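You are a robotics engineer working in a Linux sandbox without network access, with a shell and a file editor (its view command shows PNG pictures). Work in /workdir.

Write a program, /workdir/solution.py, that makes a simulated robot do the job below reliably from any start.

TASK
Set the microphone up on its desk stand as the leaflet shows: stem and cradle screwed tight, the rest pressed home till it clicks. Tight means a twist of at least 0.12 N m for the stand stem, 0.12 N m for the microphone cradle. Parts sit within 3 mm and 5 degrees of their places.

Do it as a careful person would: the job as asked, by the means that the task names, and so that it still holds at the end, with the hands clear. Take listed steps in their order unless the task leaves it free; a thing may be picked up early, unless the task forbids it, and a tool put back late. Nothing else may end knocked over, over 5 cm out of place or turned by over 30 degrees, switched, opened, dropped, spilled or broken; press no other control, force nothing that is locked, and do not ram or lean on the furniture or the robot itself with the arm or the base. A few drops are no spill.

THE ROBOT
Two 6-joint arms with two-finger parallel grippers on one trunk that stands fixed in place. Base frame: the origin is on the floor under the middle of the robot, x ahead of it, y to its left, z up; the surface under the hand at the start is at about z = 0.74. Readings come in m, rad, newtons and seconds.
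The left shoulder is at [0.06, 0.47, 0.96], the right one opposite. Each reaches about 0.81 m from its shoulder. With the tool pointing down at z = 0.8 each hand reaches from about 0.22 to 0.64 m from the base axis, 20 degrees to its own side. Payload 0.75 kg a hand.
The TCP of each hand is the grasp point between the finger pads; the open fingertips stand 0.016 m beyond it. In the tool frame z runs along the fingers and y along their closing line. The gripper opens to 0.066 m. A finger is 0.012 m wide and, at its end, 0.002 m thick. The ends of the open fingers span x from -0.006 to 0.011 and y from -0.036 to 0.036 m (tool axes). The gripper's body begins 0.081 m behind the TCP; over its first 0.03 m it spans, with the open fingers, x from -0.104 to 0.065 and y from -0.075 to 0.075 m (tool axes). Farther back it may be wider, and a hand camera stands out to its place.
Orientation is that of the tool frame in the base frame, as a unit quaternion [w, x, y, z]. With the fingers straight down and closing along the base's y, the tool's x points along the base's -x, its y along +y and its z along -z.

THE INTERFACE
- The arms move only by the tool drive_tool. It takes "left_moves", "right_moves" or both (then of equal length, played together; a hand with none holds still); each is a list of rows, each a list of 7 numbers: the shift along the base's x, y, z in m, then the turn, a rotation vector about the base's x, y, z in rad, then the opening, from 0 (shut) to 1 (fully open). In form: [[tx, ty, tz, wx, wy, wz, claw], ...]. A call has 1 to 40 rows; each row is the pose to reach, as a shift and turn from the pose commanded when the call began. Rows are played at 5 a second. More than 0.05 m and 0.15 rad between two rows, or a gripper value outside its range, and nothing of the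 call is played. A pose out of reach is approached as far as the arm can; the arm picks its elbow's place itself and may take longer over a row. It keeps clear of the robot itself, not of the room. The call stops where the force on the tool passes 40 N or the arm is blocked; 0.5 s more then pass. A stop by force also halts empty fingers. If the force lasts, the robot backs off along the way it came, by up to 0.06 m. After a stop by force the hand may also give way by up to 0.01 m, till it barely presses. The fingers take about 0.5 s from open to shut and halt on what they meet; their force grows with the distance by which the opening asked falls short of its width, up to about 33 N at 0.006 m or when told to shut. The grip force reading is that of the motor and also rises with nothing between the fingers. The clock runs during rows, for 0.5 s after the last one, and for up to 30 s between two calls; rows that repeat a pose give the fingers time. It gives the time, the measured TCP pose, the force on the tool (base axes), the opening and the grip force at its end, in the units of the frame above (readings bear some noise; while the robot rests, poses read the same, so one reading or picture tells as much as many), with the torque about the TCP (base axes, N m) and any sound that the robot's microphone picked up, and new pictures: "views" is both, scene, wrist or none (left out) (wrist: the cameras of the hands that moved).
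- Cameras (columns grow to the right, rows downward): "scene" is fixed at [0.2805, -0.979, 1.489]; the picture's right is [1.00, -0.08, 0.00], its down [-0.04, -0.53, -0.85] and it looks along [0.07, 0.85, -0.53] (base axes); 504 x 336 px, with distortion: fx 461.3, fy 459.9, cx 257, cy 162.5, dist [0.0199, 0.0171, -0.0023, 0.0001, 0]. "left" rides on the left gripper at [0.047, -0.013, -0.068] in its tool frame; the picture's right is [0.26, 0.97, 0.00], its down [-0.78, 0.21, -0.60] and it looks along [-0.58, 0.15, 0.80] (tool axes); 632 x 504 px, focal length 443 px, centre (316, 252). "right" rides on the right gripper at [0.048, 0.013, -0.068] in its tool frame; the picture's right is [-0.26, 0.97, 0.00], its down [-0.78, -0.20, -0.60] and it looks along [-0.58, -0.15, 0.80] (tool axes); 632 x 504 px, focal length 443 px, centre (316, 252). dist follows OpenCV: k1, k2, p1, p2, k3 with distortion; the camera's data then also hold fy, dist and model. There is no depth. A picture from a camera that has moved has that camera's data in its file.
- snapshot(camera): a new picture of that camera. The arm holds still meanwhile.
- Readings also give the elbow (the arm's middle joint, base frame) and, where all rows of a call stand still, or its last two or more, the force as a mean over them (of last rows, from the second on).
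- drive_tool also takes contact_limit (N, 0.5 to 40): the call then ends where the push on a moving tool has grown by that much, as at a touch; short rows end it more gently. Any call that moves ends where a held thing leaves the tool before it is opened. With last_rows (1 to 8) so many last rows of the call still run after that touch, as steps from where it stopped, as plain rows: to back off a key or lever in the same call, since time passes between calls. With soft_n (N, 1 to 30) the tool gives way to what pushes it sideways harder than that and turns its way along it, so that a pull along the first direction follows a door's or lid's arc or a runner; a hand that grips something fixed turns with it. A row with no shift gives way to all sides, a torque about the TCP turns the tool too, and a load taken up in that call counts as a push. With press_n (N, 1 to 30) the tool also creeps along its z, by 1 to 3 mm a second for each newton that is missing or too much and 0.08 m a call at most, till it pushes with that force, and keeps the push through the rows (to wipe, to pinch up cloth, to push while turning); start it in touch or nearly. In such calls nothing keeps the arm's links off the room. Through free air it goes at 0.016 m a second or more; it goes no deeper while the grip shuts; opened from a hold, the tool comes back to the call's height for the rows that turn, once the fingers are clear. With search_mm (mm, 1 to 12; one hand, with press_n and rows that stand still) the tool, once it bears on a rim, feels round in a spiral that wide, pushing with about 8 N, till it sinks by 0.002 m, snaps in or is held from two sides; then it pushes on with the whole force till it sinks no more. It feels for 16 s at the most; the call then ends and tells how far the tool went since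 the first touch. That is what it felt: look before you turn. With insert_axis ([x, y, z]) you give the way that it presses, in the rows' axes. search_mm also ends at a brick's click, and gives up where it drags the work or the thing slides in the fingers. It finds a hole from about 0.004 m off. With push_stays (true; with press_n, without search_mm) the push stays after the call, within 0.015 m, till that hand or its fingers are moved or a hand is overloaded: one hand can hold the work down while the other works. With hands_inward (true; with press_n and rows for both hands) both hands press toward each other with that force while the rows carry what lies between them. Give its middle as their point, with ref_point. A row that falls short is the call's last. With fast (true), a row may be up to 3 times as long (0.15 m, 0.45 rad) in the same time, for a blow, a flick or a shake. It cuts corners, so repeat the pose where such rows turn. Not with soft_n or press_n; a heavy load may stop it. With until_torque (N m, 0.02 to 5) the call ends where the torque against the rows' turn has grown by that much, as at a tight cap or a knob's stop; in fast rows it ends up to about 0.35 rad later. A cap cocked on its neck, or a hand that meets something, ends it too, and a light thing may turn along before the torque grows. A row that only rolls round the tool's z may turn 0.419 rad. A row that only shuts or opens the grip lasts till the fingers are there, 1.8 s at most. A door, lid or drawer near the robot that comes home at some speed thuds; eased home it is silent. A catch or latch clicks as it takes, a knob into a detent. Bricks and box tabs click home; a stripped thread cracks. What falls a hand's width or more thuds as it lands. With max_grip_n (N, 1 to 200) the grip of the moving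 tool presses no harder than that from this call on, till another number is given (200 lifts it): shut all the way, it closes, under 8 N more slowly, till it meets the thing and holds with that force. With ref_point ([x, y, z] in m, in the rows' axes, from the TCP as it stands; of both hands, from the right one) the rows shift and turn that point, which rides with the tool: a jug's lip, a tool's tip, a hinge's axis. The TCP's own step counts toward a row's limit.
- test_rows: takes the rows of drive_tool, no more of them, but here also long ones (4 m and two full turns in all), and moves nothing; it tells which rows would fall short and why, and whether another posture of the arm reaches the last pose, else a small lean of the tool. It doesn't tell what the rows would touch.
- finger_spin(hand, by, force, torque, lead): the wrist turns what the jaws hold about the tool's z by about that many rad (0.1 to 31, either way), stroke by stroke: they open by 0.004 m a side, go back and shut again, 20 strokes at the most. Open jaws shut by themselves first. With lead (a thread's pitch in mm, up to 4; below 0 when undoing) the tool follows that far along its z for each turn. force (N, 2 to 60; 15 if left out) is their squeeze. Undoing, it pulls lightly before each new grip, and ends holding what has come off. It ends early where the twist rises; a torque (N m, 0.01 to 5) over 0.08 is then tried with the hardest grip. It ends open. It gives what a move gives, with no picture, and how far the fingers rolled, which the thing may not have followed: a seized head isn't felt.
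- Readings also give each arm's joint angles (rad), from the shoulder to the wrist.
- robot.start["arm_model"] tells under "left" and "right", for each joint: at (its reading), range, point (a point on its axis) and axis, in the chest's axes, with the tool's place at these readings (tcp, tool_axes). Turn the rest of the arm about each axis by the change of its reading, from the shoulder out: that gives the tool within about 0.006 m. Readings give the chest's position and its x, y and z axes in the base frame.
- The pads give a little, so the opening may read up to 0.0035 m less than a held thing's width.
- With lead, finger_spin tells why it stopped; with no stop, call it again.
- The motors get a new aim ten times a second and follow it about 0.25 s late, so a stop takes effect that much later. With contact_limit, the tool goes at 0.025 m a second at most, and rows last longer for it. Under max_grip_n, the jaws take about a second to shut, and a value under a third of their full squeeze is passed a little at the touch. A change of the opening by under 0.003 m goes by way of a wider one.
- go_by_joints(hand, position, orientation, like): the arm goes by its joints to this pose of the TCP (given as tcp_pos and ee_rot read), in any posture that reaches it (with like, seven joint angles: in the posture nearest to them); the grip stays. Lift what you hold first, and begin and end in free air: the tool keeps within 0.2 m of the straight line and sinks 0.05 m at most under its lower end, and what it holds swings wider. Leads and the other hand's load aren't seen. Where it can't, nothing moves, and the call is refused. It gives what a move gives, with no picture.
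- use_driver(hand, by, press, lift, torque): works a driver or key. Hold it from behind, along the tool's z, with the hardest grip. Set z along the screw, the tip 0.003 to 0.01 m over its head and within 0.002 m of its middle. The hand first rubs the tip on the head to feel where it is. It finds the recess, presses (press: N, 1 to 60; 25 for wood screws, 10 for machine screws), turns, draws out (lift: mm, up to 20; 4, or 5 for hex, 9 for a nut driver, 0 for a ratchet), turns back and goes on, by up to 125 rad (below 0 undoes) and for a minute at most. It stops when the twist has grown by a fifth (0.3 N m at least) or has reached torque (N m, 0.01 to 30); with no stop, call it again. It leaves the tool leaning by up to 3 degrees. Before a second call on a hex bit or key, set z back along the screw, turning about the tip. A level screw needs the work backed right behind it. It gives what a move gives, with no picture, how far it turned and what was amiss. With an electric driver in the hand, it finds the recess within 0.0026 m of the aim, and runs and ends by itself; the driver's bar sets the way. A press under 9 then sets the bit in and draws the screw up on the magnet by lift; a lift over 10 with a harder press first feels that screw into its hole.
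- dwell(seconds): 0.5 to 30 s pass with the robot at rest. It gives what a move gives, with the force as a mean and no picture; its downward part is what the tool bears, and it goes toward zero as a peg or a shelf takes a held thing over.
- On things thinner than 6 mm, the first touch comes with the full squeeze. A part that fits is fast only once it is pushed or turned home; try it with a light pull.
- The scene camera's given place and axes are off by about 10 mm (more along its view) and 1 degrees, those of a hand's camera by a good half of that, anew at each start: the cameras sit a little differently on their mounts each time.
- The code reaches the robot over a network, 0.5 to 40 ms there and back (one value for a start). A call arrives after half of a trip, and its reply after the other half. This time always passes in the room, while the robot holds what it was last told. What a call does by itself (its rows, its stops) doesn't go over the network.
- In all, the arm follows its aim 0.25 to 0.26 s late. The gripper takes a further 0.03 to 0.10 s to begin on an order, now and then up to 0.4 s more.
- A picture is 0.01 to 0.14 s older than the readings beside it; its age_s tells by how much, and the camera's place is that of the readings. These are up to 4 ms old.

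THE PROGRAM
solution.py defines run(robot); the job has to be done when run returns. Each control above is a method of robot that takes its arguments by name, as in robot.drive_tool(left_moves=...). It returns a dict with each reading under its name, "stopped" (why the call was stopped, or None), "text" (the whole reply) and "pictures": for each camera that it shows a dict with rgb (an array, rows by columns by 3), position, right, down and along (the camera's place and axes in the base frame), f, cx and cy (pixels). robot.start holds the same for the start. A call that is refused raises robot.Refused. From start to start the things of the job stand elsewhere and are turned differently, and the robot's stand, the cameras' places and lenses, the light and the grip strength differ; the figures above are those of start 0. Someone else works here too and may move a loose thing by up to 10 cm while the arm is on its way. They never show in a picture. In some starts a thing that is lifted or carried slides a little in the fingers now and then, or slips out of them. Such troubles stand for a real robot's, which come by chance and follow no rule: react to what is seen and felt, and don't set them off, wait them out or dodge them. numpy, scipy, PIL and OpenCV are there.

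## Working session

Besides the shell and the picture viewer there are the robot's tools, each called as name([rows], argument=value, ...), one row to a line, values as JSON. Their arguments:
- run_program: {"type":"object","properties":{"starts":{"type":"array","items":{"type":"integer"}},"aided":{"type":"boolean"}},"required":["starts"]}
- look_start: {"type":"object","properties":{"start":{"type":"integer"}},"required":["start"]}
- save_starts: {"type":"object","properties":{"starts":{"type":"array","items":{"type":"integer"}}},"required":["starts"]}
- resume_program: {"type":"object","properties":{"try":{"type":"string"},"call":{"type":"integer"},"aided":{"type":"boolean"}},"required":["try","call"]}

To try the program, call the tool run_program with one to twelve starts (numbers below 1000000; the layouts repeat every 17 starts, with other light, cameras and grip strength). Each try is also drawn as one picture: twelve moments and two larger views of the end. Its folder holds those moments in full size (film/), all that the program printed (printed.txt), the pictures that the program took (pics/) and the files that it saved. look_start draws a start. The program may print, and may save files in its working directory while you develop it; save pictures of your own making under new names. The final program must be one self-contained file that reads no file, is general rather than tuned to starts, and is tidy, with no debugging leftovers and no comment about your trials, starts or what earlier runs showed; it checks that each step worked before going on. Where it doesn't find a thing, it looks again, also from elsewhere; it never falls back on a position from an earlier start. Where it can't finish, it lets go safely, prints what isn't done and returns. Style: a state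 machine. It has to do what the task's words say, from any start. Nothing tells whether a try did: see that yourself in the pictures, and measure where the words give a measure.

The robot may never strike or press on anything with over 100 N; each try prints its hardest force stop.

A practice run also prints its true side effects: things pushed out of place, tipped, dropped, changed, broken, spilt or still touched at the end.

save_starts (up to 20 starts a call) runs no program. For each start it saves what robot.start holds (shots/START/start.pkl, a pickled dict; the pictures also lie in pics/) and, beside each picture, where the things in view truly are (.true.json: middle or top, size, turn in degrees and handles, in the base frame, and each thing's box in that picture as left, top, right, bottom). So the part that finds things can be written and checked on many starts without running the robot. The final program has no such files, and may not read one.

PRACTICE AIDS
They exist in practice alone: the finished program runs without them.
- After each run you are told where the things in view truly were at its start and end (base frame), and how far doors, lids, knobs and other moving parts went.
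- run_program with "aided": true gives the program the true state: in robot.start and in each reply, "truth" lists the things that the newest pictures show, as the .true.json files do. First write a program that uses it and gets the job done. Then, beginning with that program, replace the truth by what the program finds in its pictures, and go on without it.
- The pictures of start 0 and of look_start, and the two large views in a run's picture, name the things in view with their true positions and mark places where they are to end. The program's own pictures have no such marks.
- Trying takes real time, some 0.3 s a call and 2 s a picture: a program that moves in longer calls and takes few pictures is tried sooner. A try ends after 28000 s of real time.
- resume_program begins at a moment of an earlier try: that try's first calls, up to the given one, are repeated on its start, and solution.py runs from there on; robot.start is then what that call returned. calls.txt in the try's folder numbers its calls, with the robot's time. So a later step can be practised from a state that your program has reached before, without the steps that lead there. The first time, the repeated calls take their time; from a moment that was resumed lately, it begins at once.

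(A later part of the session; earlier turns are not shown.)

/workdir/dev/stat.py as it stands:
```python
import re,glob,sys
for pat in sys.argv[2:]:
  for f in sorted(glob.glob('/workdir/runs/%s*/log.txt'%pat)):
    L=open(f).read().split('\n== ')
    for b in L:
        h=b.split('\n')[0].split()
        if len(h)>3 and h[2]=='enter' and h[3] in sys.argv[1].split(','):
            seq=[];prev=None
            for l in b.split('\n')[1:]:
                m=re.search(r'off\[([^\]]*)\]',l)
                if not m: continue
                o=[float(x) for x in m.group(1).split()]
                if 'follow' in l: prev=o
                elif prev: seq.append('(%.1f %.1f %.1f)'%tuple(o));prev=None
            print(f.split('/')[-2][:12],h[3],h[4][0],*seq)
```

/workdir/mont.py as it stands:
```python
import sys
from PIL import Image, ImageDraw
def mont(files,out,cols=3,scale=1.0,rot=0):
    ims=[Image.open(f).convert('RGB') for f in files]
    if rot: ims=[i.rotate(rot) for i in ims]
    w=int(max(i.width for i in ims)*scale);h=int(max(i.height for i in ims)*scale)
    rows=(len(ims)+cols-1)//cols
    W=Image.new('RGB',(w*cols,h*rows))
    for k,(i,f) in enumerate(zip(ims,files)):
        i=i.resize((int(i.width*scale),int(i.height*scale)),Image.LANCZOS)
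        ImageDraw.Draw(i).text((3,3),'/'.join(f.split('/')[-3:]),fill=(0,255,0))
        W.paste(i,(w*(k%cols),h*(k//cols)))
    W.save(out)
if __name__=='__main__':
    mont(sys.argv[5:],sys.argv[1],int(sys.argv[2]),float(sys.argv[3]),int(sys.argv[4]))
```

run_program(starts=[42,43,44,45,46,47,48,49])

```text
start 42: the program ran to its end; ended at 837 s after 480 calls; force stops 0; side effects: none; picture: runs/045_start42/film.png
truly, at the start (base frame, m): stand stem middle [0.443, -0.104, 0.78], turned 54.0 degrees; microphone cradle middle [0.339, 0.019, 0.763], turned 153.0 degrees; microphone body middle [0.423, 0.128, 0.799], turned -54.0 degrees; mesh grille middle [0.543, 0.016, 0.766], turned 132.0 degrees; pop shield middle [0.574, 0.101, 0.869], turned -39.0 degrees; stand base middle [0.44, 0.022, 0.758], turned -90.0 degrees; cassette album middle [0.435, -0.335, 0.774], turned -22.0 degrees; new valve middle [0.45, 0.32, 0.791], turned -90.0 degrees; brown mailer left inner wall middle [0.265, -0.373, 0.741], turned to 0.0 degrees (shut 90.0, open 0.0); thumb nut middle [0.456, 0.427, 0.892], turned -90.0 degrees; shield holder middle [0.574, 0.101, 0.752], turned -39.0 degrees; valve holder middle [0.45, 0.32, 0.751], turned -90.0 degrees
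truly, at the end (base frame, m): stand stem middle [0.436, 0.035, 0.801], turned 69.0 degrees; microphone cradle middle [0.436, 0.035, 0.854], turned 148.0 degrees; microphone body middle [0.436, 0.035, 0.91], turned -25.0 degrees; mesh grille middle [0.436, 0.035, 0.962], turned 91.0 degrees; pop shield middle [0.437, -0.025, 0.882], turned -89.0 degrees; brown mailer left back ear middle [0.358, -0.47, 0.741], turned to 0.0 degrees (shut 90.0, open 0.0); brown mailer left inner wall middle [0.265, -0.373, 0.741], turned to 0.0 degrees (shut 90.0, open 0.0); brown mailer back wall middle [0.359, -0.58, 0.741], turned to -0.0 degrees (shut 90.0, open 0.0); cassette album middle [0.435, -0.335, 0.774], turned -22.0 degrees; new valve middle [0.45, 0.32, 0.791], turned -90.0 degrees; valve preamp middle [0.48, 0.495, 0.817], turned -90.0 degrees; brown mailer left lid wing middle [0.451, -0.475, 0.741], turned to 0.0 degrees (shut 90.0, open 0.0); brown mailer lid middle [0.452, -0.58, 0.741], turned to -0.0 degrees (shut 90.0, open 0.0); valve holder middle [0.45, 0.32, 0.751], turned -90.0 degrees
truly, parts that move: brown mailer left inner wall turns from 90 (shut) to 0 (open) degrees: 0 at the start, 0 to 0 on the way, 0 at the end; preamp gain knob turns from -140 (shut) to 140 (open) degrees: -140 at the start, -140 to -140 on the way, -140 at the end; brown mailer left lid wing turns from 90 (shut) to 0 (open) degrees: 0 at the start, 0 to 0 on the way, 0 at the end; brown mailer lid turns from 90 (shut) to 0 (open) degrees: -0 at the start, -0 to -0 on the way, -0 at the end; brown mailer tuck flap turns from 90 (shut) to 0 (open) degrees: -0 at the start, -0 to -0 on the way, -0 at the end; brown mailer left outer wall turns from 90 (shut) to 0 (open) degrees: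 -0 at the start, -0 to -0 on the way, -0 at the end; brown mailer left wall top turns from 90 (shut) to 0 (open) degrees: 0 at the start, 0 to 0 on the way, 0 at the end; brown mailer left back ear turns from 90 (shut) to 0 (open) degrees: 0 at the start, 0 to 0 on the way, 0 at the end
Trouble: the stem is not where it was
The microphone is set up.
480 calls, cpu 86, 545 MB ['done', 'done', 'done', 'done', 'done']

start 43: the program ran to its end; ended at 819 s after 472 calls; force stops 0; side effects: none; picture: runs/045_start43/film.png
truly, at the start (base frame, m): stand stem middle [0.37, 0.029, 0.78], turned -51.0 degrees; microphone cradle middle [0.335, -0.163, 0.763], turned 38.0 degrees; microphone body middle [0.589, -0.225, 0.799], turned -130.0 degrees; mesh grille middle [0.636, -0.145, 0.766], turned -166.0 degrees; pop shield middle [0.524, -0.005, 0.869], turned -27.0 degrees; new valve middle [0.5, 0.17, 0.791], turned -90.0 degrees; shield holder middle [0.524, -0.005, 0.752], turned -27.0 degrees; stand base middle [0.49, -0.128, 0.758], turned -90.0 degrees; valve holder middle [0.5, 0.17, 0.751], turned -90.0 degrees; preamp gain knob middle [0.463, 0.281, 0.764], turned to -140.0 degrees (shut -140.0, open 140.0); valve guard middle [0.506, 0.345, 0.859], turned -90.0 degrees; milky valve middle [0.506, 0.319, 0.828], turned -90.0 degrees; cassette album middle [0.485, -0.485, 0.774], turned -22.0 degrees
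truly, at the end (base frame, m): stand stem middle [0.489, -0.119, 0.801], turned -66.0 degrees; microphone cradle middle [0.489, -0.119, 0.854], turned 33.0 degrees; microphone body middle [0.489, -0.119, 0.91], turned -140.0 degrees; mesh grille middle [0.489, -0.119, 0.962], turned -167.0 degrees; pop shield middle [0.489, -0.179, 0.882], turned -88.0 degrees; valve guard middle [0.506, 0.345, 0.859], turned -90.0 degrees; thumb nut middle [0.506, 0.277, 0.892], turned -90.0 degrees; cassette album middle [0.485, -0.485, 0.774], turned -22.0 degrees; milky valve middle [0.506, 0.319, 0.828], turned -90.0 degrees
truly, parts that move: preamp gain knob turns from -140 (shut) to 140 (open) degrees: -140 at the start, -140 to -140 on the way, -140 at the end; brown mailer left inner wall turns from 90 (shut) to 0 (open) degrees: 0 at the start, 0 to 0 on the way, 0 at the end; brown mailer left lid wing turns from 90 (shut) to 0 (open) degrees: 0 at the start, 0 to 0 on the way, 0 at the end; brown mailer left back ear turns from 90 (shut) to 0 (open) degrees: 0 at the start, 0 to 0 on the way, 0 at the end; brown mailer left wall top turns from 90 (shut) to 0 (open) degrees: 0 at the start, 0 to 0 on the way, 0 at the end; brown mailer left outer wall turns from 90 (shut) to 0 (open) degrees: -0 at the start, -0 to -0 on the way, -0 at the end; brown mailer lid turns from 90 (shut) to 0 (open) degrees: -0 at the start, -0 to -0 on the way, -0 at the end; brown mailer tuck flap turns from 90 (shut) to 0 (open) degrees: -0 at the start, -0 to -0 on the way, -0 at the end
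The microphone is set up.
472 calls, cpu 81, 480 MB ['done', 'done', 'done', 'done', 'done']

start 44: the program ran to its end; ended at 831 s after 487 calls; force stops 0; side effects: none; picture: runs/045_start44/film.png
truly, at the start (base frame, m): stand stem middle [0.576, 0.062, 0.78], turned -5.0 degrees; microphone cradle middle [0.562, -0.182, 0.763], turned -75.0 degrees; microphone body middle [0.379, -0.181, 0.799], turned 117.0 degrees; mesh grille middle [0.305, -0.075, 0.766], turned -112.0 degrees; pop shield middle [0.425, 0.097, 0.869], turned -60.0 degrees; shield holder middle [0.425, 0.097, 0.752], turned -60.0 degrees; new valve middle [0.45, 0.22, 0.791], turned -90.0 degrees; thumb nut middle [0.456, 0.327, 0.892], turned -90.0 degrees; stand base middle [0.44, -0.078, 0.758], turned -90.0 degrees; valve holder middle [0.45, 0.22, 0.751], turned -90.0 degrees; milky valve middle [0.456, 0.369, 0.828], turned -90.0 degrees; valve guard middle [0.456, 0.395, 0.859], turned -90.0 degrees; preamp gain knob middle [0.413, 0.331, 0.764], turned to -140.0 degrees (shut -140.0, open 140.0); cassette album middle [0.435, -0.435, 0.774], turned -22.0 degrees; valve middle [0.456, 0.421, 0.828], turned -90.0 degrees; thumb nut middle [0.456, 0.463, 0.892], turned -90.0 degrees
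truly, at the end (base frame, m): stand stem middle [0.436, -0.077, 0.801], turned 33.0 degrees; microphone cradle middle [0.436, -0.077, 0.854], turned -115.0 degrees; microphone body middle [0.436, -0.077, 0.91], turned 162.0 degrees; mesh grille middle [0.436, -0.077, 0.962], turned -177.0 degrees; pop shield middle [0.437, -0.137, 0.882], turned -88.0 degrees; thumb nut middle [0.456, 0.463, 0.892], turned -90.0 degrees; valve guard middle [0.456, 0.395, 0.859], turned -90.0 degrees; thumb nut middle [0.456, 0.327, 0.892], turned -90.0 degrees; valve middle [0.456, 0.421, 0.828], turned -90.0 degrees; milky valve middle [0.456, 0.369, 0.828], turned -90.0 degrees; cassette album middle [0.435, -0.435, 0.774], turned -22.0 degrees; valve preamp middle [0.48, 0.395, 0.817], turned -90.0 degrees; brown mailer left lid wing middle [0.451, -0.575, 0.741], turned to 0.0 degrees (shut 90.0, open 0.0); scrap tray middle [0.47, 0.575, 0.754], turned -88.0 degrees
truly, parts that move: preamp gain knob turns from -140 (shut) to 140 (open) degrees: -140 at the start, -140 to -140 on the way, -140 at the end; brown mailer left inner wall turns from 90 (shut) to 0 (open) degrees: 0 at the start, 0 to 0 on the way, 0 at the end; brown mailer left lid wing turns from 90 (shut) to 0 (open) degrees: 0 at the start, 0 to 0 on the way, 0 at the end; brown mailer left back ear turns from 90 (shut) to 0 (open) degrees: 0 at the start, 0 to 0 on the way, 0 at the end; brown mailer left wall top turns from 90 (shut) to 0 (open) degrees: 0 at the start, 0 to 0 on the way, 0 at the end; brown mailer left outer wall turns from 90 (shut) to 0 (open) degrees: -0 at the start, -0 to -0 on the way, -0 at the end; brown mailer left front ear turns from 90 (shut) to 0 (open) degrees: -0 at the start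, -0 to -0 on the way, -0 at the end
The microphone is set up.
487 calls, cpu 70, 489 MB ['done', 'done', 'done', 'done', 'done']

start 45: the program ran to its end; ended at 781 s after 443 calls; force stops 0; side effects: none; picture: runs/045_start45/film.png
truly, at the start (base frame, m): stand stem middle [0.336, -0.197, 0.78], turned 71.0 degrees; microphone cradle middle [0.588, -0.213, 0.763], turned -63.0 degrees; microphone body middle [0.443, -0.204, 0.799], turned -64.0 degrees; mesh grille middle [0.575, 0.024, 0.766], turned -119.0 degrees; pop shield middle [0.447, 0.076, 0.869], turned -7.0 degrees; valve guard middle [0.456, 0.395, 0.859], turned -90.0 degrees; valve middle [0.456, 0.421, 0.828], turned -90.0 degrees; scrap tray middle [0.47, 0.575, 0.754], turned -88.0 degrees; cassette album middle [0.435, -0.435, 0.774], turned -22.0 degrees; stand base middle [0.44, -0.078, 0.758], turned -90.0 degrees; valve preamp middle [0.48, 0.395, 0.817], turned -90.0 degrees; brown mailer left inner wall middle [0.265, -0.473, 0.741], turned to 0.0 degrees (shut 90.0, open 0.0); brown mailer left wall top middle [0.265, -0.513, 0.741], turned to 0.0 degrees (shut 90.0, open 0.0)
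truly, at the end (base frame, m): stand stem middle [0.439, -0.07, 0.801], turned 72.0 degrees; microphone cradle middle [0.439, -0.07, 0.854], turned -58.0 degrees; microphone body middle [0.439, -0.07, 0.91], turned -95.0 degrees; mesh grille middle [0.439, -0.07, 0.962], turned -94.0 degrees; pop shield middle [0.439, -0.13, 0.882], turned 90.0 degrees; thumb nut middle [0.456, 0.463, 0.892], turned -90.0 degrees; valve guard middle [0.456, 0.395, 0.859], turned -90.0 degrees; thumb nut middle [0.456, 0.327, 0.892], turned -90.0 degrees; milky valve middle [0.456, 0.369, 0.828], turned -90.0 degrees; cassette album middle [0.435, -0.435, 0.774], turned -22.0 degrees; brown mailer left back ear middle [0.358, -0.57, 0.741], turned to 0.0 degrees (shut 90.0, open 0.0); preamp gain knob middle [0.413, 0.331, 0.764], turned to -140.0 degrees (shut -140.0, open 140.0); valve preamp middle [0.48, 0.395, 0.817], turned -90.0 degrees; brown mailer left lid wing middle [0.451, -0.575, 0.741], turned to 0.0 degrees (shut 90.0, open 0.0); scrap tray middle [0.47, 0.575, 0.754], turned -88.0 degrees; brown mailer back wall middle [0.359, -0.68, 0.741], turned to -0.0 degrees (shut 90.0, open 0.0)
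truly, parts that move: brown mailer left inner wall turns from 90 (shut) to 0 (open) degrees: 0 at the start, 0 to 0 on the way, 0 at the end; brown mailer left wall top turns from 90 (shut) to 0 (open) degrees: 0 at the start, 0 to 0 on the way, 0 at the end; brown mailer left lid wing turns from 90 (shut) to 0 (open) degrees: 0 at the start, 0 to 0 on the way, 0 at the end; brown mailer left back ear turns from 90 (shut) to 0 (open) degrees: 0 at the start, 0 to 0 on the way, 0 at the end; brown mailer left outer wall turns from 90 (shut) to 0 (open) degrees: -0 at the start, -0 to -0 on the way, -0 at the end; brown mailer lid turns from 90 (shut) to 0 (open) degrees: -0 at the start, -0 to -0 on the way, -0 at the end; brown mailer tuck flap turns from 90 (shut) to 0 (open) degrees: -0 at the start, -0 to -0 on the way, -0 at the end; brown mailer back wall turns from 90 (shut) to 0 (open) degrees: -0 at the start, -0 to -0 on the way, -0 at the end
The microphone is set up.
443 calls, cpu 71, 487 MB ['done', 'done', 'done', 'done', 'done']

start 46: the program ran to its end; ended at 792 s after 458 calls; force stops 0; side effects: none; picture: runs/045_start46/film.png
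truly, at the start (base frame, m): stand stem middle [0.315, 0.055, 0.78], turned -27.0 degrees; microphone cradle middle [0.561, -0.055, 0.763], turned -27.0 degrees; microphone body middle [0.483, 0.14, 0.799], turned 121.0 degrees; mesh grille middle [0.292, 0.14, 0.766], turned 41.0 degrees; pop shield middle [0.451, 0.211, 0.869], turned -67.0 degrees; thumb nut middle [0.456, 0.427, 0.892], turned -90.0 degrees; valve guard middle [0.456, 0.495, 0.859], turned -90.0 degrees; new valve middle [0.45, 0.32, 0.791], turned -90.0 degrees; milky valve middle [0.456, 0.469, 0.828], turned -90.0 degrees; thumb nut middle [0.456, 0.563, 0.892], turned -90.0 degrees; valve middle [0.456, 0.521, 0.828], turned -90.0 degrees; valve holder middle [0.45, 0.32, 0.751], turned -90.0 degrees; preamp gain knob middle [0.413, 0.431, 0.764], turned to -140.0 degrees (shut -140.0, open 140.0); shield holder middle [0.451, 0.211, 0.752], turned -67.0 degrees; stand base middle [0.44, 0.022, 0.758], turned -90.0 degrees; valve preamp middle [0.48, 0.495, 0.817], turned -90.0 degrees
truly, at the end (base frame, m): stand stem middle [0.43, 0.04, 0.801], turned -28.0 degrees; microphone cradle middle [0.43, 0.04, 0.854], turned 7.0 degrees; microphone body middle [0.43, 0.04, 0.91], turned 34.0 degrees; mesh grille middle [0.43, 0.04, 0.962], turned 113.0 degrees; pop shield middle [0.435, -0.02, 0.882], turned -85.0 degrees; thumb nut middle [0.456, 0.427, 0.892], turned -90.0 degrees; valve guard middle [0.456, 0.495, 0.859], turned -90.0 degrees; brown mailer left outer wall middle [0.265, -0.454, 0.741], turned to -0.0 degrees (shut 90.0, open 0.0); brown mailer left wall top middle [0.265, -0.413, 0.741], turned to 0.0 degrees (shut 90.0, open 0.0); brown mailer left back ear middle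 [0.358, -0.47, 0.741], turned to 0.0 degrees (shut 90.0, open 0.0); preamp gain knob middle [0.413, 0.431, 0.764], turned to -140.0 degrees (shut -140.0, open 140.0); brown mailer left front ear middle [0.172, -0.47, 0.741], turned to -0.0 degrees (shut 90.0, open 0.0); brown mailer middle [0.265, -0.58, 0.741], turned -90.0 degrees; brown mailer left inner wall middle [0.265, -0.373, 0.741], turned to 0.0 degrees (shut 90.0, open 0.0); brown mailer back wall middle [0.359, -0.58, 0.741], turned to -0.0 degrees (shut 90.0, open 0.0); brown mailer front wall middle [0.171, -0.58, 0.741], turned to -0.0 degrees (shut 90.0, open 0.0)
truly, parts that move: preamp gain knob turns from -140 (shut) to 140 (open) degrees: -140 at the start, -140 to -140 on the way, -140 at the end; brown mailer left lid wing turns from 90 (shut) to 0 (open) degrees: 0 at the start, 0 to 0 on the way, 0 at the end; brown mailer left back ear turns from 90 (shut) to 0 (open) degrees: 0 at the start, 0 to 0 on the way, 0 at the end; brown mailer lid turns from 90 (shut) to 0 (open) degrees: -0 at the start, -0 to -0 on the way, -0 at the end; brown mailer back wall turns from 90 (shut) to 0 (open) degrees: -0 at the start, -0 to -0 on the way, -0 at the end; brown mailer left outer wall turns from 90 (shut) to 0 (open) degrees: -0 at the start, -0 to -0 on the way, -0 at the end; brown mailer left inner wall turns from 90 (shut) to 0 (open) degrees: 0 at the start, 0 to 0 on the way, 0 at the end; brown mailer left wall top turns from 90 (shut) to 0 (open) degrees: 0 at the start, 0 to 0 on the way, 0 at the end
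The microphone is set up.
458 calls, cpu 86, 485 MB ['done', 'done', 'done', 'done', 'done']

start 47: the program ran to its end; ended at 1145 s after 694 calls; force stops 0; side effects: none; picture: runs/045_start47/film.png
truly, at the start (base frame, m): stand stem middle [0.441, -0.124, 0.78], turned -164.0 degrees; microphone cradle middle [0.367, -0.112, 0.763], turned 107.0 degrees; microphone body middle [0.596, -0.134, 0.799], turned -121.0 degrees; mesh grille middle [0.341, 0.177, 0.766], turned 114.0 degrees; pop shield middle [0.501, 0.163, 0.869], turned -22.0 degrees; stand base middle [0.44, 0.022, 0.758], turned -90.0 degrees; shield holder middle [0.501, 0.163, 0.752], turned -22.0 degrees; new valve middle [0.45, 0.32, 0.791], turned -90.0 degrees; cassette album middle [0.435, -0.335, 0.774], turned -22.0 degrees; valve holder middle [0.45, 0.32, 0.751], turned -90.0 degrees; brown mailer left inner wall middle [0.265, -0.373, 0.741], turned to 0.0 degrees (shut 90.0, open 0.0); brown mailer left wall top middle [0.265, -0.413, 0.741], turned to 0.0 degrees (shut 90.0, open 0.0); preamp gain knob middle [0.413, 0.431, 0.764], turned to -140.0 degrees (shut -140.0, open 140.0); milky valve middle [0.456, 0.469, 0.828], turned -90.0 degrees; brown mailer left outer wall middle [0.265, -0.454, 0.741], turned to -0.0 degrees (shut 90.0, open 0.0); brown mailer left back ear middle [0.358, -0.47, 0.741], turned to 0.0 degrees (shut 90.0, open 0.0)
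truly, at the end (base frame, m): stand stem middle [0.439, 0.031, 0.801], turned -157.0 degrees; microphone cradle middle [0.439, 0.031, 0.854], turned 78.0 degrees; microphone body middle [0.439, 0.031, 0.91], turned -78.0 degrees; mesh grille middle [0.439, 0.031, 0.962], turned 21.0 degrees; pop shield middle [0.44, -0.029, 0.882], turned -90.0 degrees; brown mailer left outer wall middle [0.265, -0.454, 0.741], turned to -0.0 degrees (shut 90.0, open 0.0); brown mailer left wall top middle [0.265, -0.413, 0.741], turned to 0.0 degrees (shut 90.0, open 0.0); brown mailer left back ear middle [0.358, -0.47, 0.741], turned to 0.0 degrees (shut 90.0, open 0.0); brown mailer left front ear middle [0.172, -0.47, 0.741], turned to -0.0 degrees (shut 90.0, open 0.0); brown mailer middle [0.265, -0.58, 0.741], turned -90.0 degrees; brown mailer left inner wall middle [0.265, -0.373, 0.741], turned to 0.0 degrees (shut 90.0, open 0.0); brown mailer back wall middle [0.359, -0.58, 0.741], turned to -0.0 degrees (shut 90.0, open 0.0); brown mailer front wall middle [0.171, -0.58, 0.741], turned to -0.0 degrees (shut 90.0, open 0.0); cassette album middle [0.435, -0.335, 0.774], turned -22.0 degrees; new valve middle [0.45, 0.32, 0.791], turned -90.0 degrees; valve preamp middle [0.48, 0.495, 0.817], turned -90.0 degrees
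truly, parts that move: brown mailer left inner wall turns from 90 (shut) to 0 (open) degrees: 0 at the start, 0 to 0 on the way, 0 at the end; brown mailer left wall top turns from 90 (shut) to 0 (open) degrees: 0 at the start, 0 to 0 on the way, 0 at the end; preamp gain knob turns from -140 (shut) to 140 (open) degrees: -140 at the start, -140 to -140 on the way, -140 at the end; brown mailer left outer wall turns from 90 (shut) to 0 (open) degrees: -0 at the start, -0 to -0 on the way, -0 at the end; brown mailer left back ear turns from 90 (shut) to 0 (open) degrees: 0 at the start, 0 to 0 on the way, 0 at the end; brown mailer left lid wing turns from 90 (shut) to 0 (open) degrees: 0 at the start, 0 to 0 on the way, 0 at the end; brown mailer lid turns from 90 (shut) to 0 (open) degrees: -0 at the start, -0 to -0 on the way, -0 at the end; brown mailer tuck flap turns from 90 (shut) to 0 (open) degrees: -0 at the start, -0 to -0 on the way, -0 at the end
Trouble: the right hand was stopped: stopped in row 9 (right hand): the held thing left the tool; the commanded pose is now the measured one
Trouble: the grille has slid in the fingers
Trouble: the base is not where it was
Trouble: the shield is not in its place
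Trouble: the shield did not click
Trouble: the shield did not click
Trouble: the shield has missed its place
Trouble: the shield does not go on
The microphone is set up.
694 calls, cpu 141, 664 MB ['done', 'done', 'done', 'done', 'done']

start 48: the program ran to its end; ended at 848 s after 536 calls; force stops 0; side effects: none; picture: runs/045_start48/film.png
truly, at the start (base frame, m): stand stem middle [0.571, 0.233, 0.78], turned -68.0 degrees; microphone cradle middle [0.364, -0.009, 0.763], turned -68.0 degrees; microphone body middle [0.558, -0.108, 0.799], turned 34.0 degrees; mesh grille middle [0.59, 0.077, 0.766], turned -131.0 degrees; pop shield middle [0.426, 0.204, 0.869], turned -43.0 degrees; shield holder middle [0.426, 0.204, 0.752], turned -43.0 degrees; new valve middle [0.5, 0.37, 0.791], turned -90.0 degrees; stand base middle [0.49, 0.072, 0.758], turned -90.0 degrees; thumb nut middle [0.506, 0.477, 0.892], turned -90.0 degrees; valve holder middle [0.5, 0.37, 0.751], turned -90.0 degrees; cassette album middle [0.485, -0.285, 0.774], turned -22.0 degrees; brown mailer left inner wall middle [0.315, -0.323, 0.741], turned to 0.0 degrees (shut 90.0, open 0.0); preamp gain knob middle [0.463, 0.481, 0.764], turned to -140.0 degrees (shut -140.0, open 140.0); milky valve middle [0.506, 0.519, 0.828], turned -90.0 degrees; valve guard middle [0.506, 0.545, 0.859], turned -90.0 degrees; brown mailer left wall top middle [0.315, -0.363, 0.741], turned to 0.0 degrees (shut 90.0, open 0.0)
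truly, at the end (base frame, m): stand stem middle [0.488, 0.084, 0.801], turned -92.0 degrees; microphone cradle middle [0.488, 0.084, 0.854], turned -47.0 degrees; microphone body middle [0.488, 0.084, 0.91], turned 124.0 degrees; mesh grille middle [0.488, 0.084, 0.962], turned -71.0 degrees; pop shield middle [0.488, 0.024, 0.882], turned -91.0 degrees; brown mailer front wall middle [0.221, -0.53, 0.741], turned to -0.0 degrees (shut 90.0, open 0.0); brown mailer left front ear middle [0.222, -0.42, 0.741], turned to -0.0 degrees (shut 90.0, open 0.0); brown mailer middle [0.315, -0.53, 0.741], turned -90.0 degrees; brown mailer left outer wall middle [0.315, -0.404, 0.741], turned to -0.0 degrees (shut 90.0, open 0.0); brown mailer left wall top middle [0.315, -0.363, 0.741], turned to 0.0 degrees (shut 90.0, open 0.0); brown mailer right front ear middle [0.222, -0.64, 0.741], turned to -0.0 degrees (shut 90.0, open 0.0); brown mailer back wall middle [0.409, -0.53, 0.741], turned to -0.0 degrees (shut 90.0, open 0.0); brown mailer left back ear middle [0.408, -0.42, 0.741], turned to 0.0 degrees (shut 90.0, open 0.0); brown mailer left inner wall middle [0.315, -0.323, 0.741], turned to 0.0 degrees (shut 90.0, open 0.0); brown mailer right outer wall middle [0.315, -0.656, 0.741], turned to -0.0 degrees (shut 90.0, open 0.0); new valve middle [0.5, 0.37, 0.791], turned -90.0 degrees
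truly, parts that move: brown mailer left inner wall turns from 90 (shut) to 0 (open) degrees: 0 at the start, 0 to 0 on the way, 0 at the end; preamp gain knob turns from -140 (shut) to 140 (open) degrees: -140 at the start, -140 to -140 on the way, -140 at the end; brown mailer left wall top turns from 90 (shut) to 0 (open) degrees: 0 at the start, 0 to 0 on the way, 0 at the end; brown mailer left lid wing turns from 90 (shut) to 0 (open) degrees: 0 at the start, 0 to 0 on the way, 0 at the end; brown mailer left back ear turns from 90 (shut) to 0 (open) degrees: 0 at the start, 0 to 0 on the way, 0 at the end; brown mailer lid turns from 90 (shut) to 0 (open) degrees: -0 at the start, -0 to -0 on the way, -0 at the end; brown mailer back wall turns from 90 (shut) to 0 (open) degrees: -0 at the start, -0 to -0 on the way, -0 at the end; brown mailer tuck flap turns from 90 (shut) to 0 (open) degrees: -0 at the start, -0 to -0 on the way, -0 at the end
The microphone is set up.
536 calls, cpu 103, 485 MB ['done', 'done', 'done', 'done', 'done']

start 49: the program ran to its end; ended at 815 s after 438 calls; force stops 0; side effects: none; picture: runs/045_start49/film.png
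truly, at the start (base frame, m): stand stem middle [0.411, 0.193, 0.78], turned -175.0 degrees; microphone cradle middle [0.62, -0.135, 0.763], turned 4.0 degrees; microphone body middle [0.353, -0.167, 0.799], turned 84.0 degrees; mesh grille middle [0.351, 0.084, 0.766], turned 113.0 degrees; pop shield middle [0.51, 0.17, 0.869], turned -35.0 degrees; new valve middle [0.5, 0.27, 0.791], turned -90.0 degrees; thumb nut middle [0.506, 0.377, 0.892], turned -90.0 degrees; shield holder middle [0.51, 0.17, 0.752], turned -35.0 degrees; stand base middle [0.49, -0.028, 0.758], turned -90.0 degrees; valve holder middle [0.5, 0.27, 0.751], turned -90.0 degrees; preamp gain knob middle [0.463, 0.381, 0.764], turned to -140.0 degrees (shut -140.0, open 140.0); cassette album middle [0.485, -0.385, 0.774], turned -22.0 degrees; valve guard middle [0.506, 0.445, 0.859], turned -90.0 degrees; milky valve middle [0.506, 0.419, 0.828], turned -90.0 degrees; brown mailer left inner wall middle [0.315, -0.423, 0.741], turned to 0.0 degrees (shut 90.0, open 0.0); valve middle [0.506, 0.471, 0.828], turned -90.0 degrees
truly, at the end (base frame, m): stand stem middle [0.451, -0.056, 0.801], turned 123.0 degrees; microphone cradle middle [0.451, -0.056, 0.854], turned -8.0 degrees; microphone body middle [0.451, -0.056, 0.91], turned 36.0 degrees; mesh grille middle [0.451, -0.056, 0.962], turned 120.0 degrees; pop shield middle [0.449, -0.116, 0.882], turned -93.0 degrees; thumb nut middle [0.506, 0.513, 0.892], turned -90.0 degrees; valve guard middle [0.506, 0.445, 0.859], turned -90.0 degrees; thumb nut middle [0.506, 0.377, 0.892], turned -90.0 degrees; brown mailer left front ear middle [0.222, -0.52, 0.741], turned to -0.0 degrees (shut 90.0, open 0.0); brown mailer left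 wall top middle [0.315, -0.463, 0.741], turned to 0.0 degrees (shut 90.0, open 0.0); brown mailer left outer wall middle [0.315, -0.504, 0.741], turned to -0.0 degrees (shut 90.0, open 0.0); valve middle [0.506, 0.471, 0.828], turned -90.0 degrees; brown mailer left inner wall middle [0.315, -0.423, 0.741], turned to 0.0 degrees (shut 90.0, open 0.0); milky valve middle [0.506, 0.419, 0.828], turned -90.0 degrees; brown mailer left back ear middle [0.408, -0.52, 0.741], turned to 0.0 degrees (shut 90.0, open 0.0); brown mailer front wall middle [0.221, -0.63, 0.741], turned to -0.0 degrees (shut 90.0, open 0.0)
truly, parts that move: preamp gain knob turns from -140 (shut) to 140 (open) degrees: -140 at the start, -140 to -140 on the way, -140 at the end; brown mailer left inner wall turns from 90 (shut) to 0 (open) degrees: 0 at the start, 0 to 0 on the way, 0 at the end; brown mailer left wall top turns from 90 (shut) to 0 (open) degrees: 0 at the start, 0 to 0 on the way, 0 at the end; brown mailer left lid wing turns from 90 (shut) to 0 (open) degrees: 0 at the start, 0 to 0 on the way, 0 at the end; brown mailer left back ear turns from 90 (shut) to 0 (open) degrees: 0 at the start, 0 to 0 on the way, 0 at the end; brown mailer left outer wall turns from 90 (shut) to 0 (open) degrees: -0 at the start, -0 to -0 on the way, -0 at the end; brown mailer lid turns from 90 (shut) to 0 (open) degrees: -0 at the start, -0 to -0 on the way, -0 at the end; brown mailer back wall turns from 90 (shut) to 0 (open) degrees: -0 at the start, -0 to -0 on the way, -0 at the end
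The microphone is set up.
438 calls, cpu 77, 489 MB ['done', 'done', 'done', 'done', 'done']
```

```bash
cd /workdir && cp -r src bak/src_k; tail -5 /tmp/bash_jobs.1000/6ea7a30905ab/stdout; python dev/stat.py stem,cradle,body,grille,shield 045 | cut -c1-230 | awk '{print}' | grep -v "stem . ([^)]*)$" | sed 's/045_start//'
```

```text
stem 27 mean rms 0.63 mean max 0.83 4223:1.4/1.9 4327:1.5/2.8
cradle 27 mean rms 0.87 mean max 1.02 4227:8.4/8.9
body 26 mean rms 0.73 mean max 0.84 3718:2.2/2.7 4328:1.7/1.7
grille 26 mean rms 1.01 mean max 1.07 3611:5.1/5.4 3718:1.6/1.6 4223:2.0/2.0 4328:2.2/2.4 4441:1.6/1.7
shield 23 mean rms 1.96 mean max 2.49 3611:2.4/2.6 3717:1.9/2.3 3718:1.2/2.2 3720:4.7/5.9 4221:1.6/1.7 4222:3.3/5.2 4224:1.7/2.0 4225:1.9/2.5 4226:1.8/2.0 4327:1.3/1.5 4328:3.1/3.7 4329:1.4/1.6 4330:2.8/4.3 4433:3.1/3.4 4434:4.8/6.7 4437:1.4/1.6 4439:1.4/1.5 4441:1.2/1.5
42 cradle l (-0.3 -0.1 5.7)
42 body l (-0.2 -0.5 17.5)
42 grille r (0.1 -0.4 19.4)
42 shield r (1.4 0.5 12.3) (-0.7 0.9 13.9) (1.6 -0.3 5.8)
43 cradle r (0.2 0.1 5.8)
43 body r (0.3 0.1 16.7)
43 grille r (-0.4 0.3 19.6)
43 shield r (0.1 -0.4 11.6) (-2.6 1.8 14.5) (0.3 -0.9 3.8)
44 cradle r (-0.2 -0.0 6.7)
44 body r (-0.4 -0.6 15.7)
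44 grille r (0.2 -1.0 19.7)
44 shield r (-0.3 -0.1 6.5)
45 cradle r (-0.2 0.1 5.8)
45 body r (-0.0 -0.1 18.0)
45 grille l (-1.1 1.2 16.3)
45 shield r (0.2 0.4 5.4)
46 cradle r (0.3 -0.5 6.1)
46 body l (0.1 0.3 16.9)
46 grille l (-0.4 -0.3 18.8)
46 shield r (1.4 -0.4 11.8) (-3.2 -0.2 14.1) (-1.3 1.3 13.9) (2.4 -0.7 5.2)
47 cradle r (0.2 -0.4 6.0)
47 body r (1.0 -0.4 17.3)
47 grille l
47 grille l (0.2 -0.5 21.6)
47 shield r (-0.5 0.3 14.0) (2.1 -0.2 5.0)
47 shield r (-0.7 1.8 13.2) (-1.3 1.6 13.0) (-1.4 1.5 13.0) (-1.6 1.0 13.1) (4.1 1.9 12.9) (-3.4 0.7 13.0) (0.6 1.8 13.4) (2.9 0.5 12.8)
47 shield r (2.1 -0.3 10.8)
48 cradle l (-0.5 0.3 5.6)
48 body r (1.4 -0.3 13.2)
48 grille l (0.0 -0.2 17.9)
48 shield r (1.1 0.3 13.7) (1.0 0.7 13.3) (-1.7 1.7 13.3) (-2.0 0.9 12.8) (5.0 -0.1 7.0) (-2.3 0.9 13.3) (-0.7 -1.0 13.4) (4.2 -0.1 7.5)
49 cradle r (0.4 -0.1 5.4)
49 body r (0.3 0.2 16.4)
49 grille r (1.1 -0.8 19.8)
49 shield r (1.0 0.1 5.9)
```

```bash
cd /workdir && awk '/pick grille/{f=1} f' runs/045_start47/log.txt | grep -v "follow" | cut -c1-170 | sed 's/\]\[[^]]*\]/]/g' | head -120
```

```text
== 354 t638 pick grille right
  v71 c359 l grille q0.51/122 d[ 0.6 -0.4 -0.2]
  v72 c362 l grille q0.52/120 d[-0.3  0.   0.2]
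     grip w0.0352
  v73 c366 l grille q0.50/112 d[  0.1  -1.  -12.4]
== 366 t658 carry grille left
  v74 c368 l base q0.46/117 d[-0.4 -0.4  0.1] grille q0.53/112 d[ 0.8  1.  -1.8] off[-45.5   8.2  50.8] l12.5
  v75 c370 l grille q0.49/113 d[-0.1 -0.1  0.2] base None off[ 0.5 -0.6 47.3] l0.6
== 370 t667 enter grille left
  TROUBLE the grille has slid in the fingers
== 370 t667 recover grille left
     grip w0.0348
== 374 t673 carry grille left
== 374 t673 put_down grille left
== 392 t702 pick grille left
  v77 c395 l grille q0.54/124 d[ 0.7 -0.3 -0. ]
  v78 c398 l grille q0.40/120 d[-0.4 -0.3  0.2]
     grip w0.0355
  v79 c401 l grille q0.39/112 d[1.  0.8 0.3]
== 401 t714 carry grille left
  v80 c403 l base q0.46/144 d[ 0.2 -0.5  0.2] grille q0.48/112 d[ 0.1  0.2 -0.2] off[ 19.8 -30.8  71.2] l19.4
  v81 c405 l grille q0.45/112 d[-0.1 -0.1 -0. ] base q0.55/41 d[-0.6  0.2 -0.1] off[ 1.5 -0.7 50.7] l0.4
== 405 t722 enter grille left
  v82 c409 l grille q0.45/112 d[-0. -0.  0.] base q0.38/60 d[-0.2  0.   0.1] off[-0.  -0.7 37.7] l0.1
  v83 c414 l grille q0.48/112 d[ 0. -0. -0.] base q0.47/72 d[ 0.2 -0.1 -0. ] off[ 0.2 -0.5 21.6] l0.2
== 414 t733 press grille left
  ! 421 None snap
== 425 t747 check grille left
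  v84 c429 l base q0.47/534 d[ 0.5  0.8 -0.2] grille q0.56/122 d[ 0.   0.5 -0.7] off[ 0.  -0.1 -0.5] l0.1
  shows grille 2 0.52 [0.438 0.03  0.936] 0.0
  shows shield 2 0.51 [0.501 0.161 0.74 ] 0.0
== 429 t755 pick shield left
  v86 c433 l shield q0.74/118 d[-0.1 -0.6  0.2]
  v87 c436 l shield q0.76/83 d[-0.4 -0.1 -0.2]
     grip w0.0052
  v88 c439 l shield q0.77/41 d[-0.4  0.6 -1.4]
== 439 t772 carry shield left
== 439 t772 hand_over shield left
  v89 c442 l shield q0.71/41 d[-0.  -0.5 -0.2]
  v90 c445 r shield q0.43/108 d[ 1.8 -1.5  3. ]
  v91 c448 r shield q0.53/68 d[-0.3 -0.  -0. ]
     grip w0.0152
  v92 c452 r shield q0.52/56 d[ 1.   0.1 -0.8]
== 452 t796 carry shield right
  v93 c456 r base q0.35/286 d[ 0.9 -0.1  0.5] shield q0.52/57 d[-0.2  0.1 -0.1] off[ 50.8 -54.1  18.3] l16.6
  v94 c458 r shield q0.49/56 d[ 0.2 -0.   0. ] base None off[-0.7 -1.4 28.5] l0.4
  TROUBLE the base is not where it was
== 458 t814 recover shield right
     grip w0.0152
== 462 t820 find shield right
  shows base 3 0.49 [0.438 0.029 0.74 ] 0.0
== 471 t842 carry shield right
  v98 c475 r base q0.33/287 d[-0.1 -0.   0.5] shield q0.48/63 d[-0.3  0.7 -2. ] off[ 60.1 -51.4  14.8] l12.6
  v99 c477 r shield q0.37/65 d[ 1.5  0.1 -3. ] base q0.32/134 d[-2.2 -0.4  0.1] off[ 4.3 -0.2 27.2] l0.7
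== 477 t861 enter shield right
  v100 c479 r shield q0.39/67 d[-0.6  0.1 -0.3] base q0.31/169 d[-0.3  0.   0.3] off[ 0.4 -0.  17.6] l0.5
  v101 c483 r shield q0.41/67 d[ 0.2 -0.  -0. ] base q0.29/164 d[-0.1  0.5 -0.3] off[-0.5  0.3 14. ] l0.4
  v102 c488 r shield q0.41/67 d[0. 0. 0.] base q0.31/162 d[-0.1 -0.4  0.1] off[ 1.3  0.2 19. ] l0.1
  v103 c494 r shield q0.43/68 d[-1.3  0.3 -0.5] base q0.27/208 d[ 0.3  0.2 -0. ] off[ 2.1 -0.2  5. ] l1.3
== 494 t880 press shield right
  ! 498 None snap
== 502 t891 check shield right
  v104 c507 r base q0.50/496 d[ 2.3  0.5 -0.2] shield q0.50/115 d[-0.4  0.4 -1.8] off[-2.6 -0.1 -1.8] l0.1
  shows shield 2 0.56 [ 0.438 -0.029  0.751] 0.0
  TROUBLE the shield is not in its place
== 507 t902 recover shield right
== 511 t909 pick shield right
  v106 c515 r shield q0.46/111 d[ 1.5 -0.4  0.3]
  v107 c518 r shield q0.57/66 d[ 1.6 -0.  -0.1]
     grip w0.0148
== 522 t925 press shield right
  v108 c529 r shield q0.49/57 d[ 0.9 -0.5 -0. ] base q0.26/206 d[ 0.9  0.6 -0.4] off[ 3.  -0.9 -2.7] l1.3
  TROUBLE the shield did not click
== 532 t937 recover shield right
== 536 t943 pick shield right
  v109 c540 r shield q0.49/114 d[ 0.1 -0.3 -1.3]
  v110 c543 r shield q0.50/67 d[-0.2  0.   0. ]
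     grip w0.0148
== 545 t954 press shield right
  v111 c554 r shield q0.43/61 d[ 1.6 -1.8 -0.7] base q0.27/208 d[ 0.2 -0.1  0.1] off[ 3.9 -0.6 -2.8] l2.2
  TROUBLE the shield did not click
== 557 t969 recover shield right
== 561 t975 pick shield right
  v112 c565 r shield q0.52/113 d[-0.3 -0.3 -1.5]
  v113 c568 r shield q0.56/67 d[ 0.6 -0.   0.9]
     grip w0.0148
== 569 t985 press shield right
  v114 c580 r shield q0.45/58 d[ 2.4 -2.5 -1.6] base q0.27/209 d[-0.1  0.1 -0.1] off[ 6.  -1.5 -3. ] l2.9
  TROUBLE the shield has missed its place
== 580 t997 recover shield right
     grip w0.0152
  ! 584 None pop
== 584 t1003 carry shield right
  v115 c587 r base q0.40/199 d[-0.4 -0.2  0.6] shield q0.43/59 d[-0.4  0.6 -0.1] off[ 46.  -52.6  21.1] l19.0
  v116 c589 r shield q0.40/57 d[ 0.4 -0.1  0.2] base q0.27/160 d[-2.2 -0.3  0. ] off[ 1.2 -1.7 30.9] l0.5
== 589 t1012 enter shield right
  v117 c592 r shield q0.41/58 d[-2.2  0.8  0.8] base q0.25/193 d[-0.6 -0.   0.2] off[-1.   0.5 18.3] l0.5
  v118 c596 r shield q0.42/58 d[-0.2  0.2  0. ] base q0.24/222 d[ 0.1  0.1 -0.2] off[-0.7  1.8 13.2] l0.7
  v119 c600 r shield q0.42/58 d[0. 0. 0.] base q0.28/189 d[-0.  -0.1  0.2] off[-0.6  1.1 17.4] l0.0
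  v120 c604 r shield q0.40/58 d[0.1 0.  0. ] base q0.24/224 d[-0.   0.1 -0.1] off[-1.3  1.6 13. ] l0.7
  v121 c607 r shield q0.42/58 d[-0.  0. -0.] base q0.23/203 d[-0.1  0.1  0.2] off[-0.4 -0.  16.7] l0.1
  v122 c612 r shield q0.41/58 d[0.  0.1 0. ] base q0.24/220 d[ 0.1  0.1 -0.3] off[-1.4  1.5 13. ] l0.8
  v123 c616 r shield q0.41/57 d[-0.1  0.1 -0. ] base q0.24/183 d[ 0.  -0.3 -0.1] off[-1.3  0.1 19.9] l0.3
  v124 c622 r shield q0.41/58 d[0. 0. 0.] base q0.24/222 d[ 0.   0.1 -0. ] off[-1.6  1.  13.1] l0.8
  v125 c626 r shield q0.42/58 d[-0.  0.  0.] base q0.24/187 d[-0.  -0.1  0.2] off[ 2.2  0.3 18.8] l0.4
  v126 c631 r shield q0.42/58 d[-0.1  0.  -0. ] base q0.27/212 d[-0.2  0.1 -0.3] off[ 4.1  1.9 12.9] l0.5
  v127 c635 r shield q0.42/58 d[0. 0. 0.] base q0.23/191 d[ 0.2 -0.1 -0.3] off[-3.   0.1 18.5] l0.2
  v128 c640 r shield q0.42/58 d[-0.  0.  0.] base q0.23/218 d[-0.   0.5  0.3] off[-3.4  0.7 13. ] l0.4
  v129 c643 r shield q0.42/59 d[0.1 0.  0. ] base q0.27/185 d[ 0.2 -0.3  0.1] off[-0.4  1.3 18.7] l0.3
  v130 c648 r shield q0.43/58 d[-0.2  0.  -0. ] base q0.26/222 d[-0.1  0.2 -0.3] off[ 0.6  1.8 13.4] l0.8
  v131 c652 r shield q0.41/59 d[ 0. -0.  0.] base q0.23/212 d[ 0.  -0.2  0.1] off[ 3.2 -1.7 17.7] l0.4
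  v132 c657 r shield q0.42/59 d[-0.1 -0.  -0. ] base q0.24/223 d[-0.4  0.   0.1] off[ 2.9  0.5 12.8] l0.5
  TROUBLE the shield does not go on
== 658 t1088 recover shield right
     grip w0.0148
== 662 t1093 carry shield right
  v133 c666 r base q0.41/187 d[ 2.4 -0.7 -0.3] shield q0.42/57 d[ 1.2 -0.2  0.3] off[90.9 32.3 49.4] l27.9
  v134 c668 r shield q0.40/58 d[0.1 0.1 0.1] base q0.24/148 d[-0.3  0.4  0.1] off[-0.1 -0.2 32.4] l0.2
== 668 t1106 enter shield right
  v135 c670 r shield q0.44/59 d[-1.3  0.2 -0.4] base q0.26/218 d[ 0.9  1.1 -0.3] off[-1.7 -1.5 17.5] l0.2
```

```bash
cd /workdir && R=runs/045_start47/ov; python mont.py /tmp/a.jpg 3 0.8 0 $R/091.jpg $R/093.jpg $R/094.jpg $R/100.jpg $R/103.jpg $R/114.jpg
```

```text
(no output)
```

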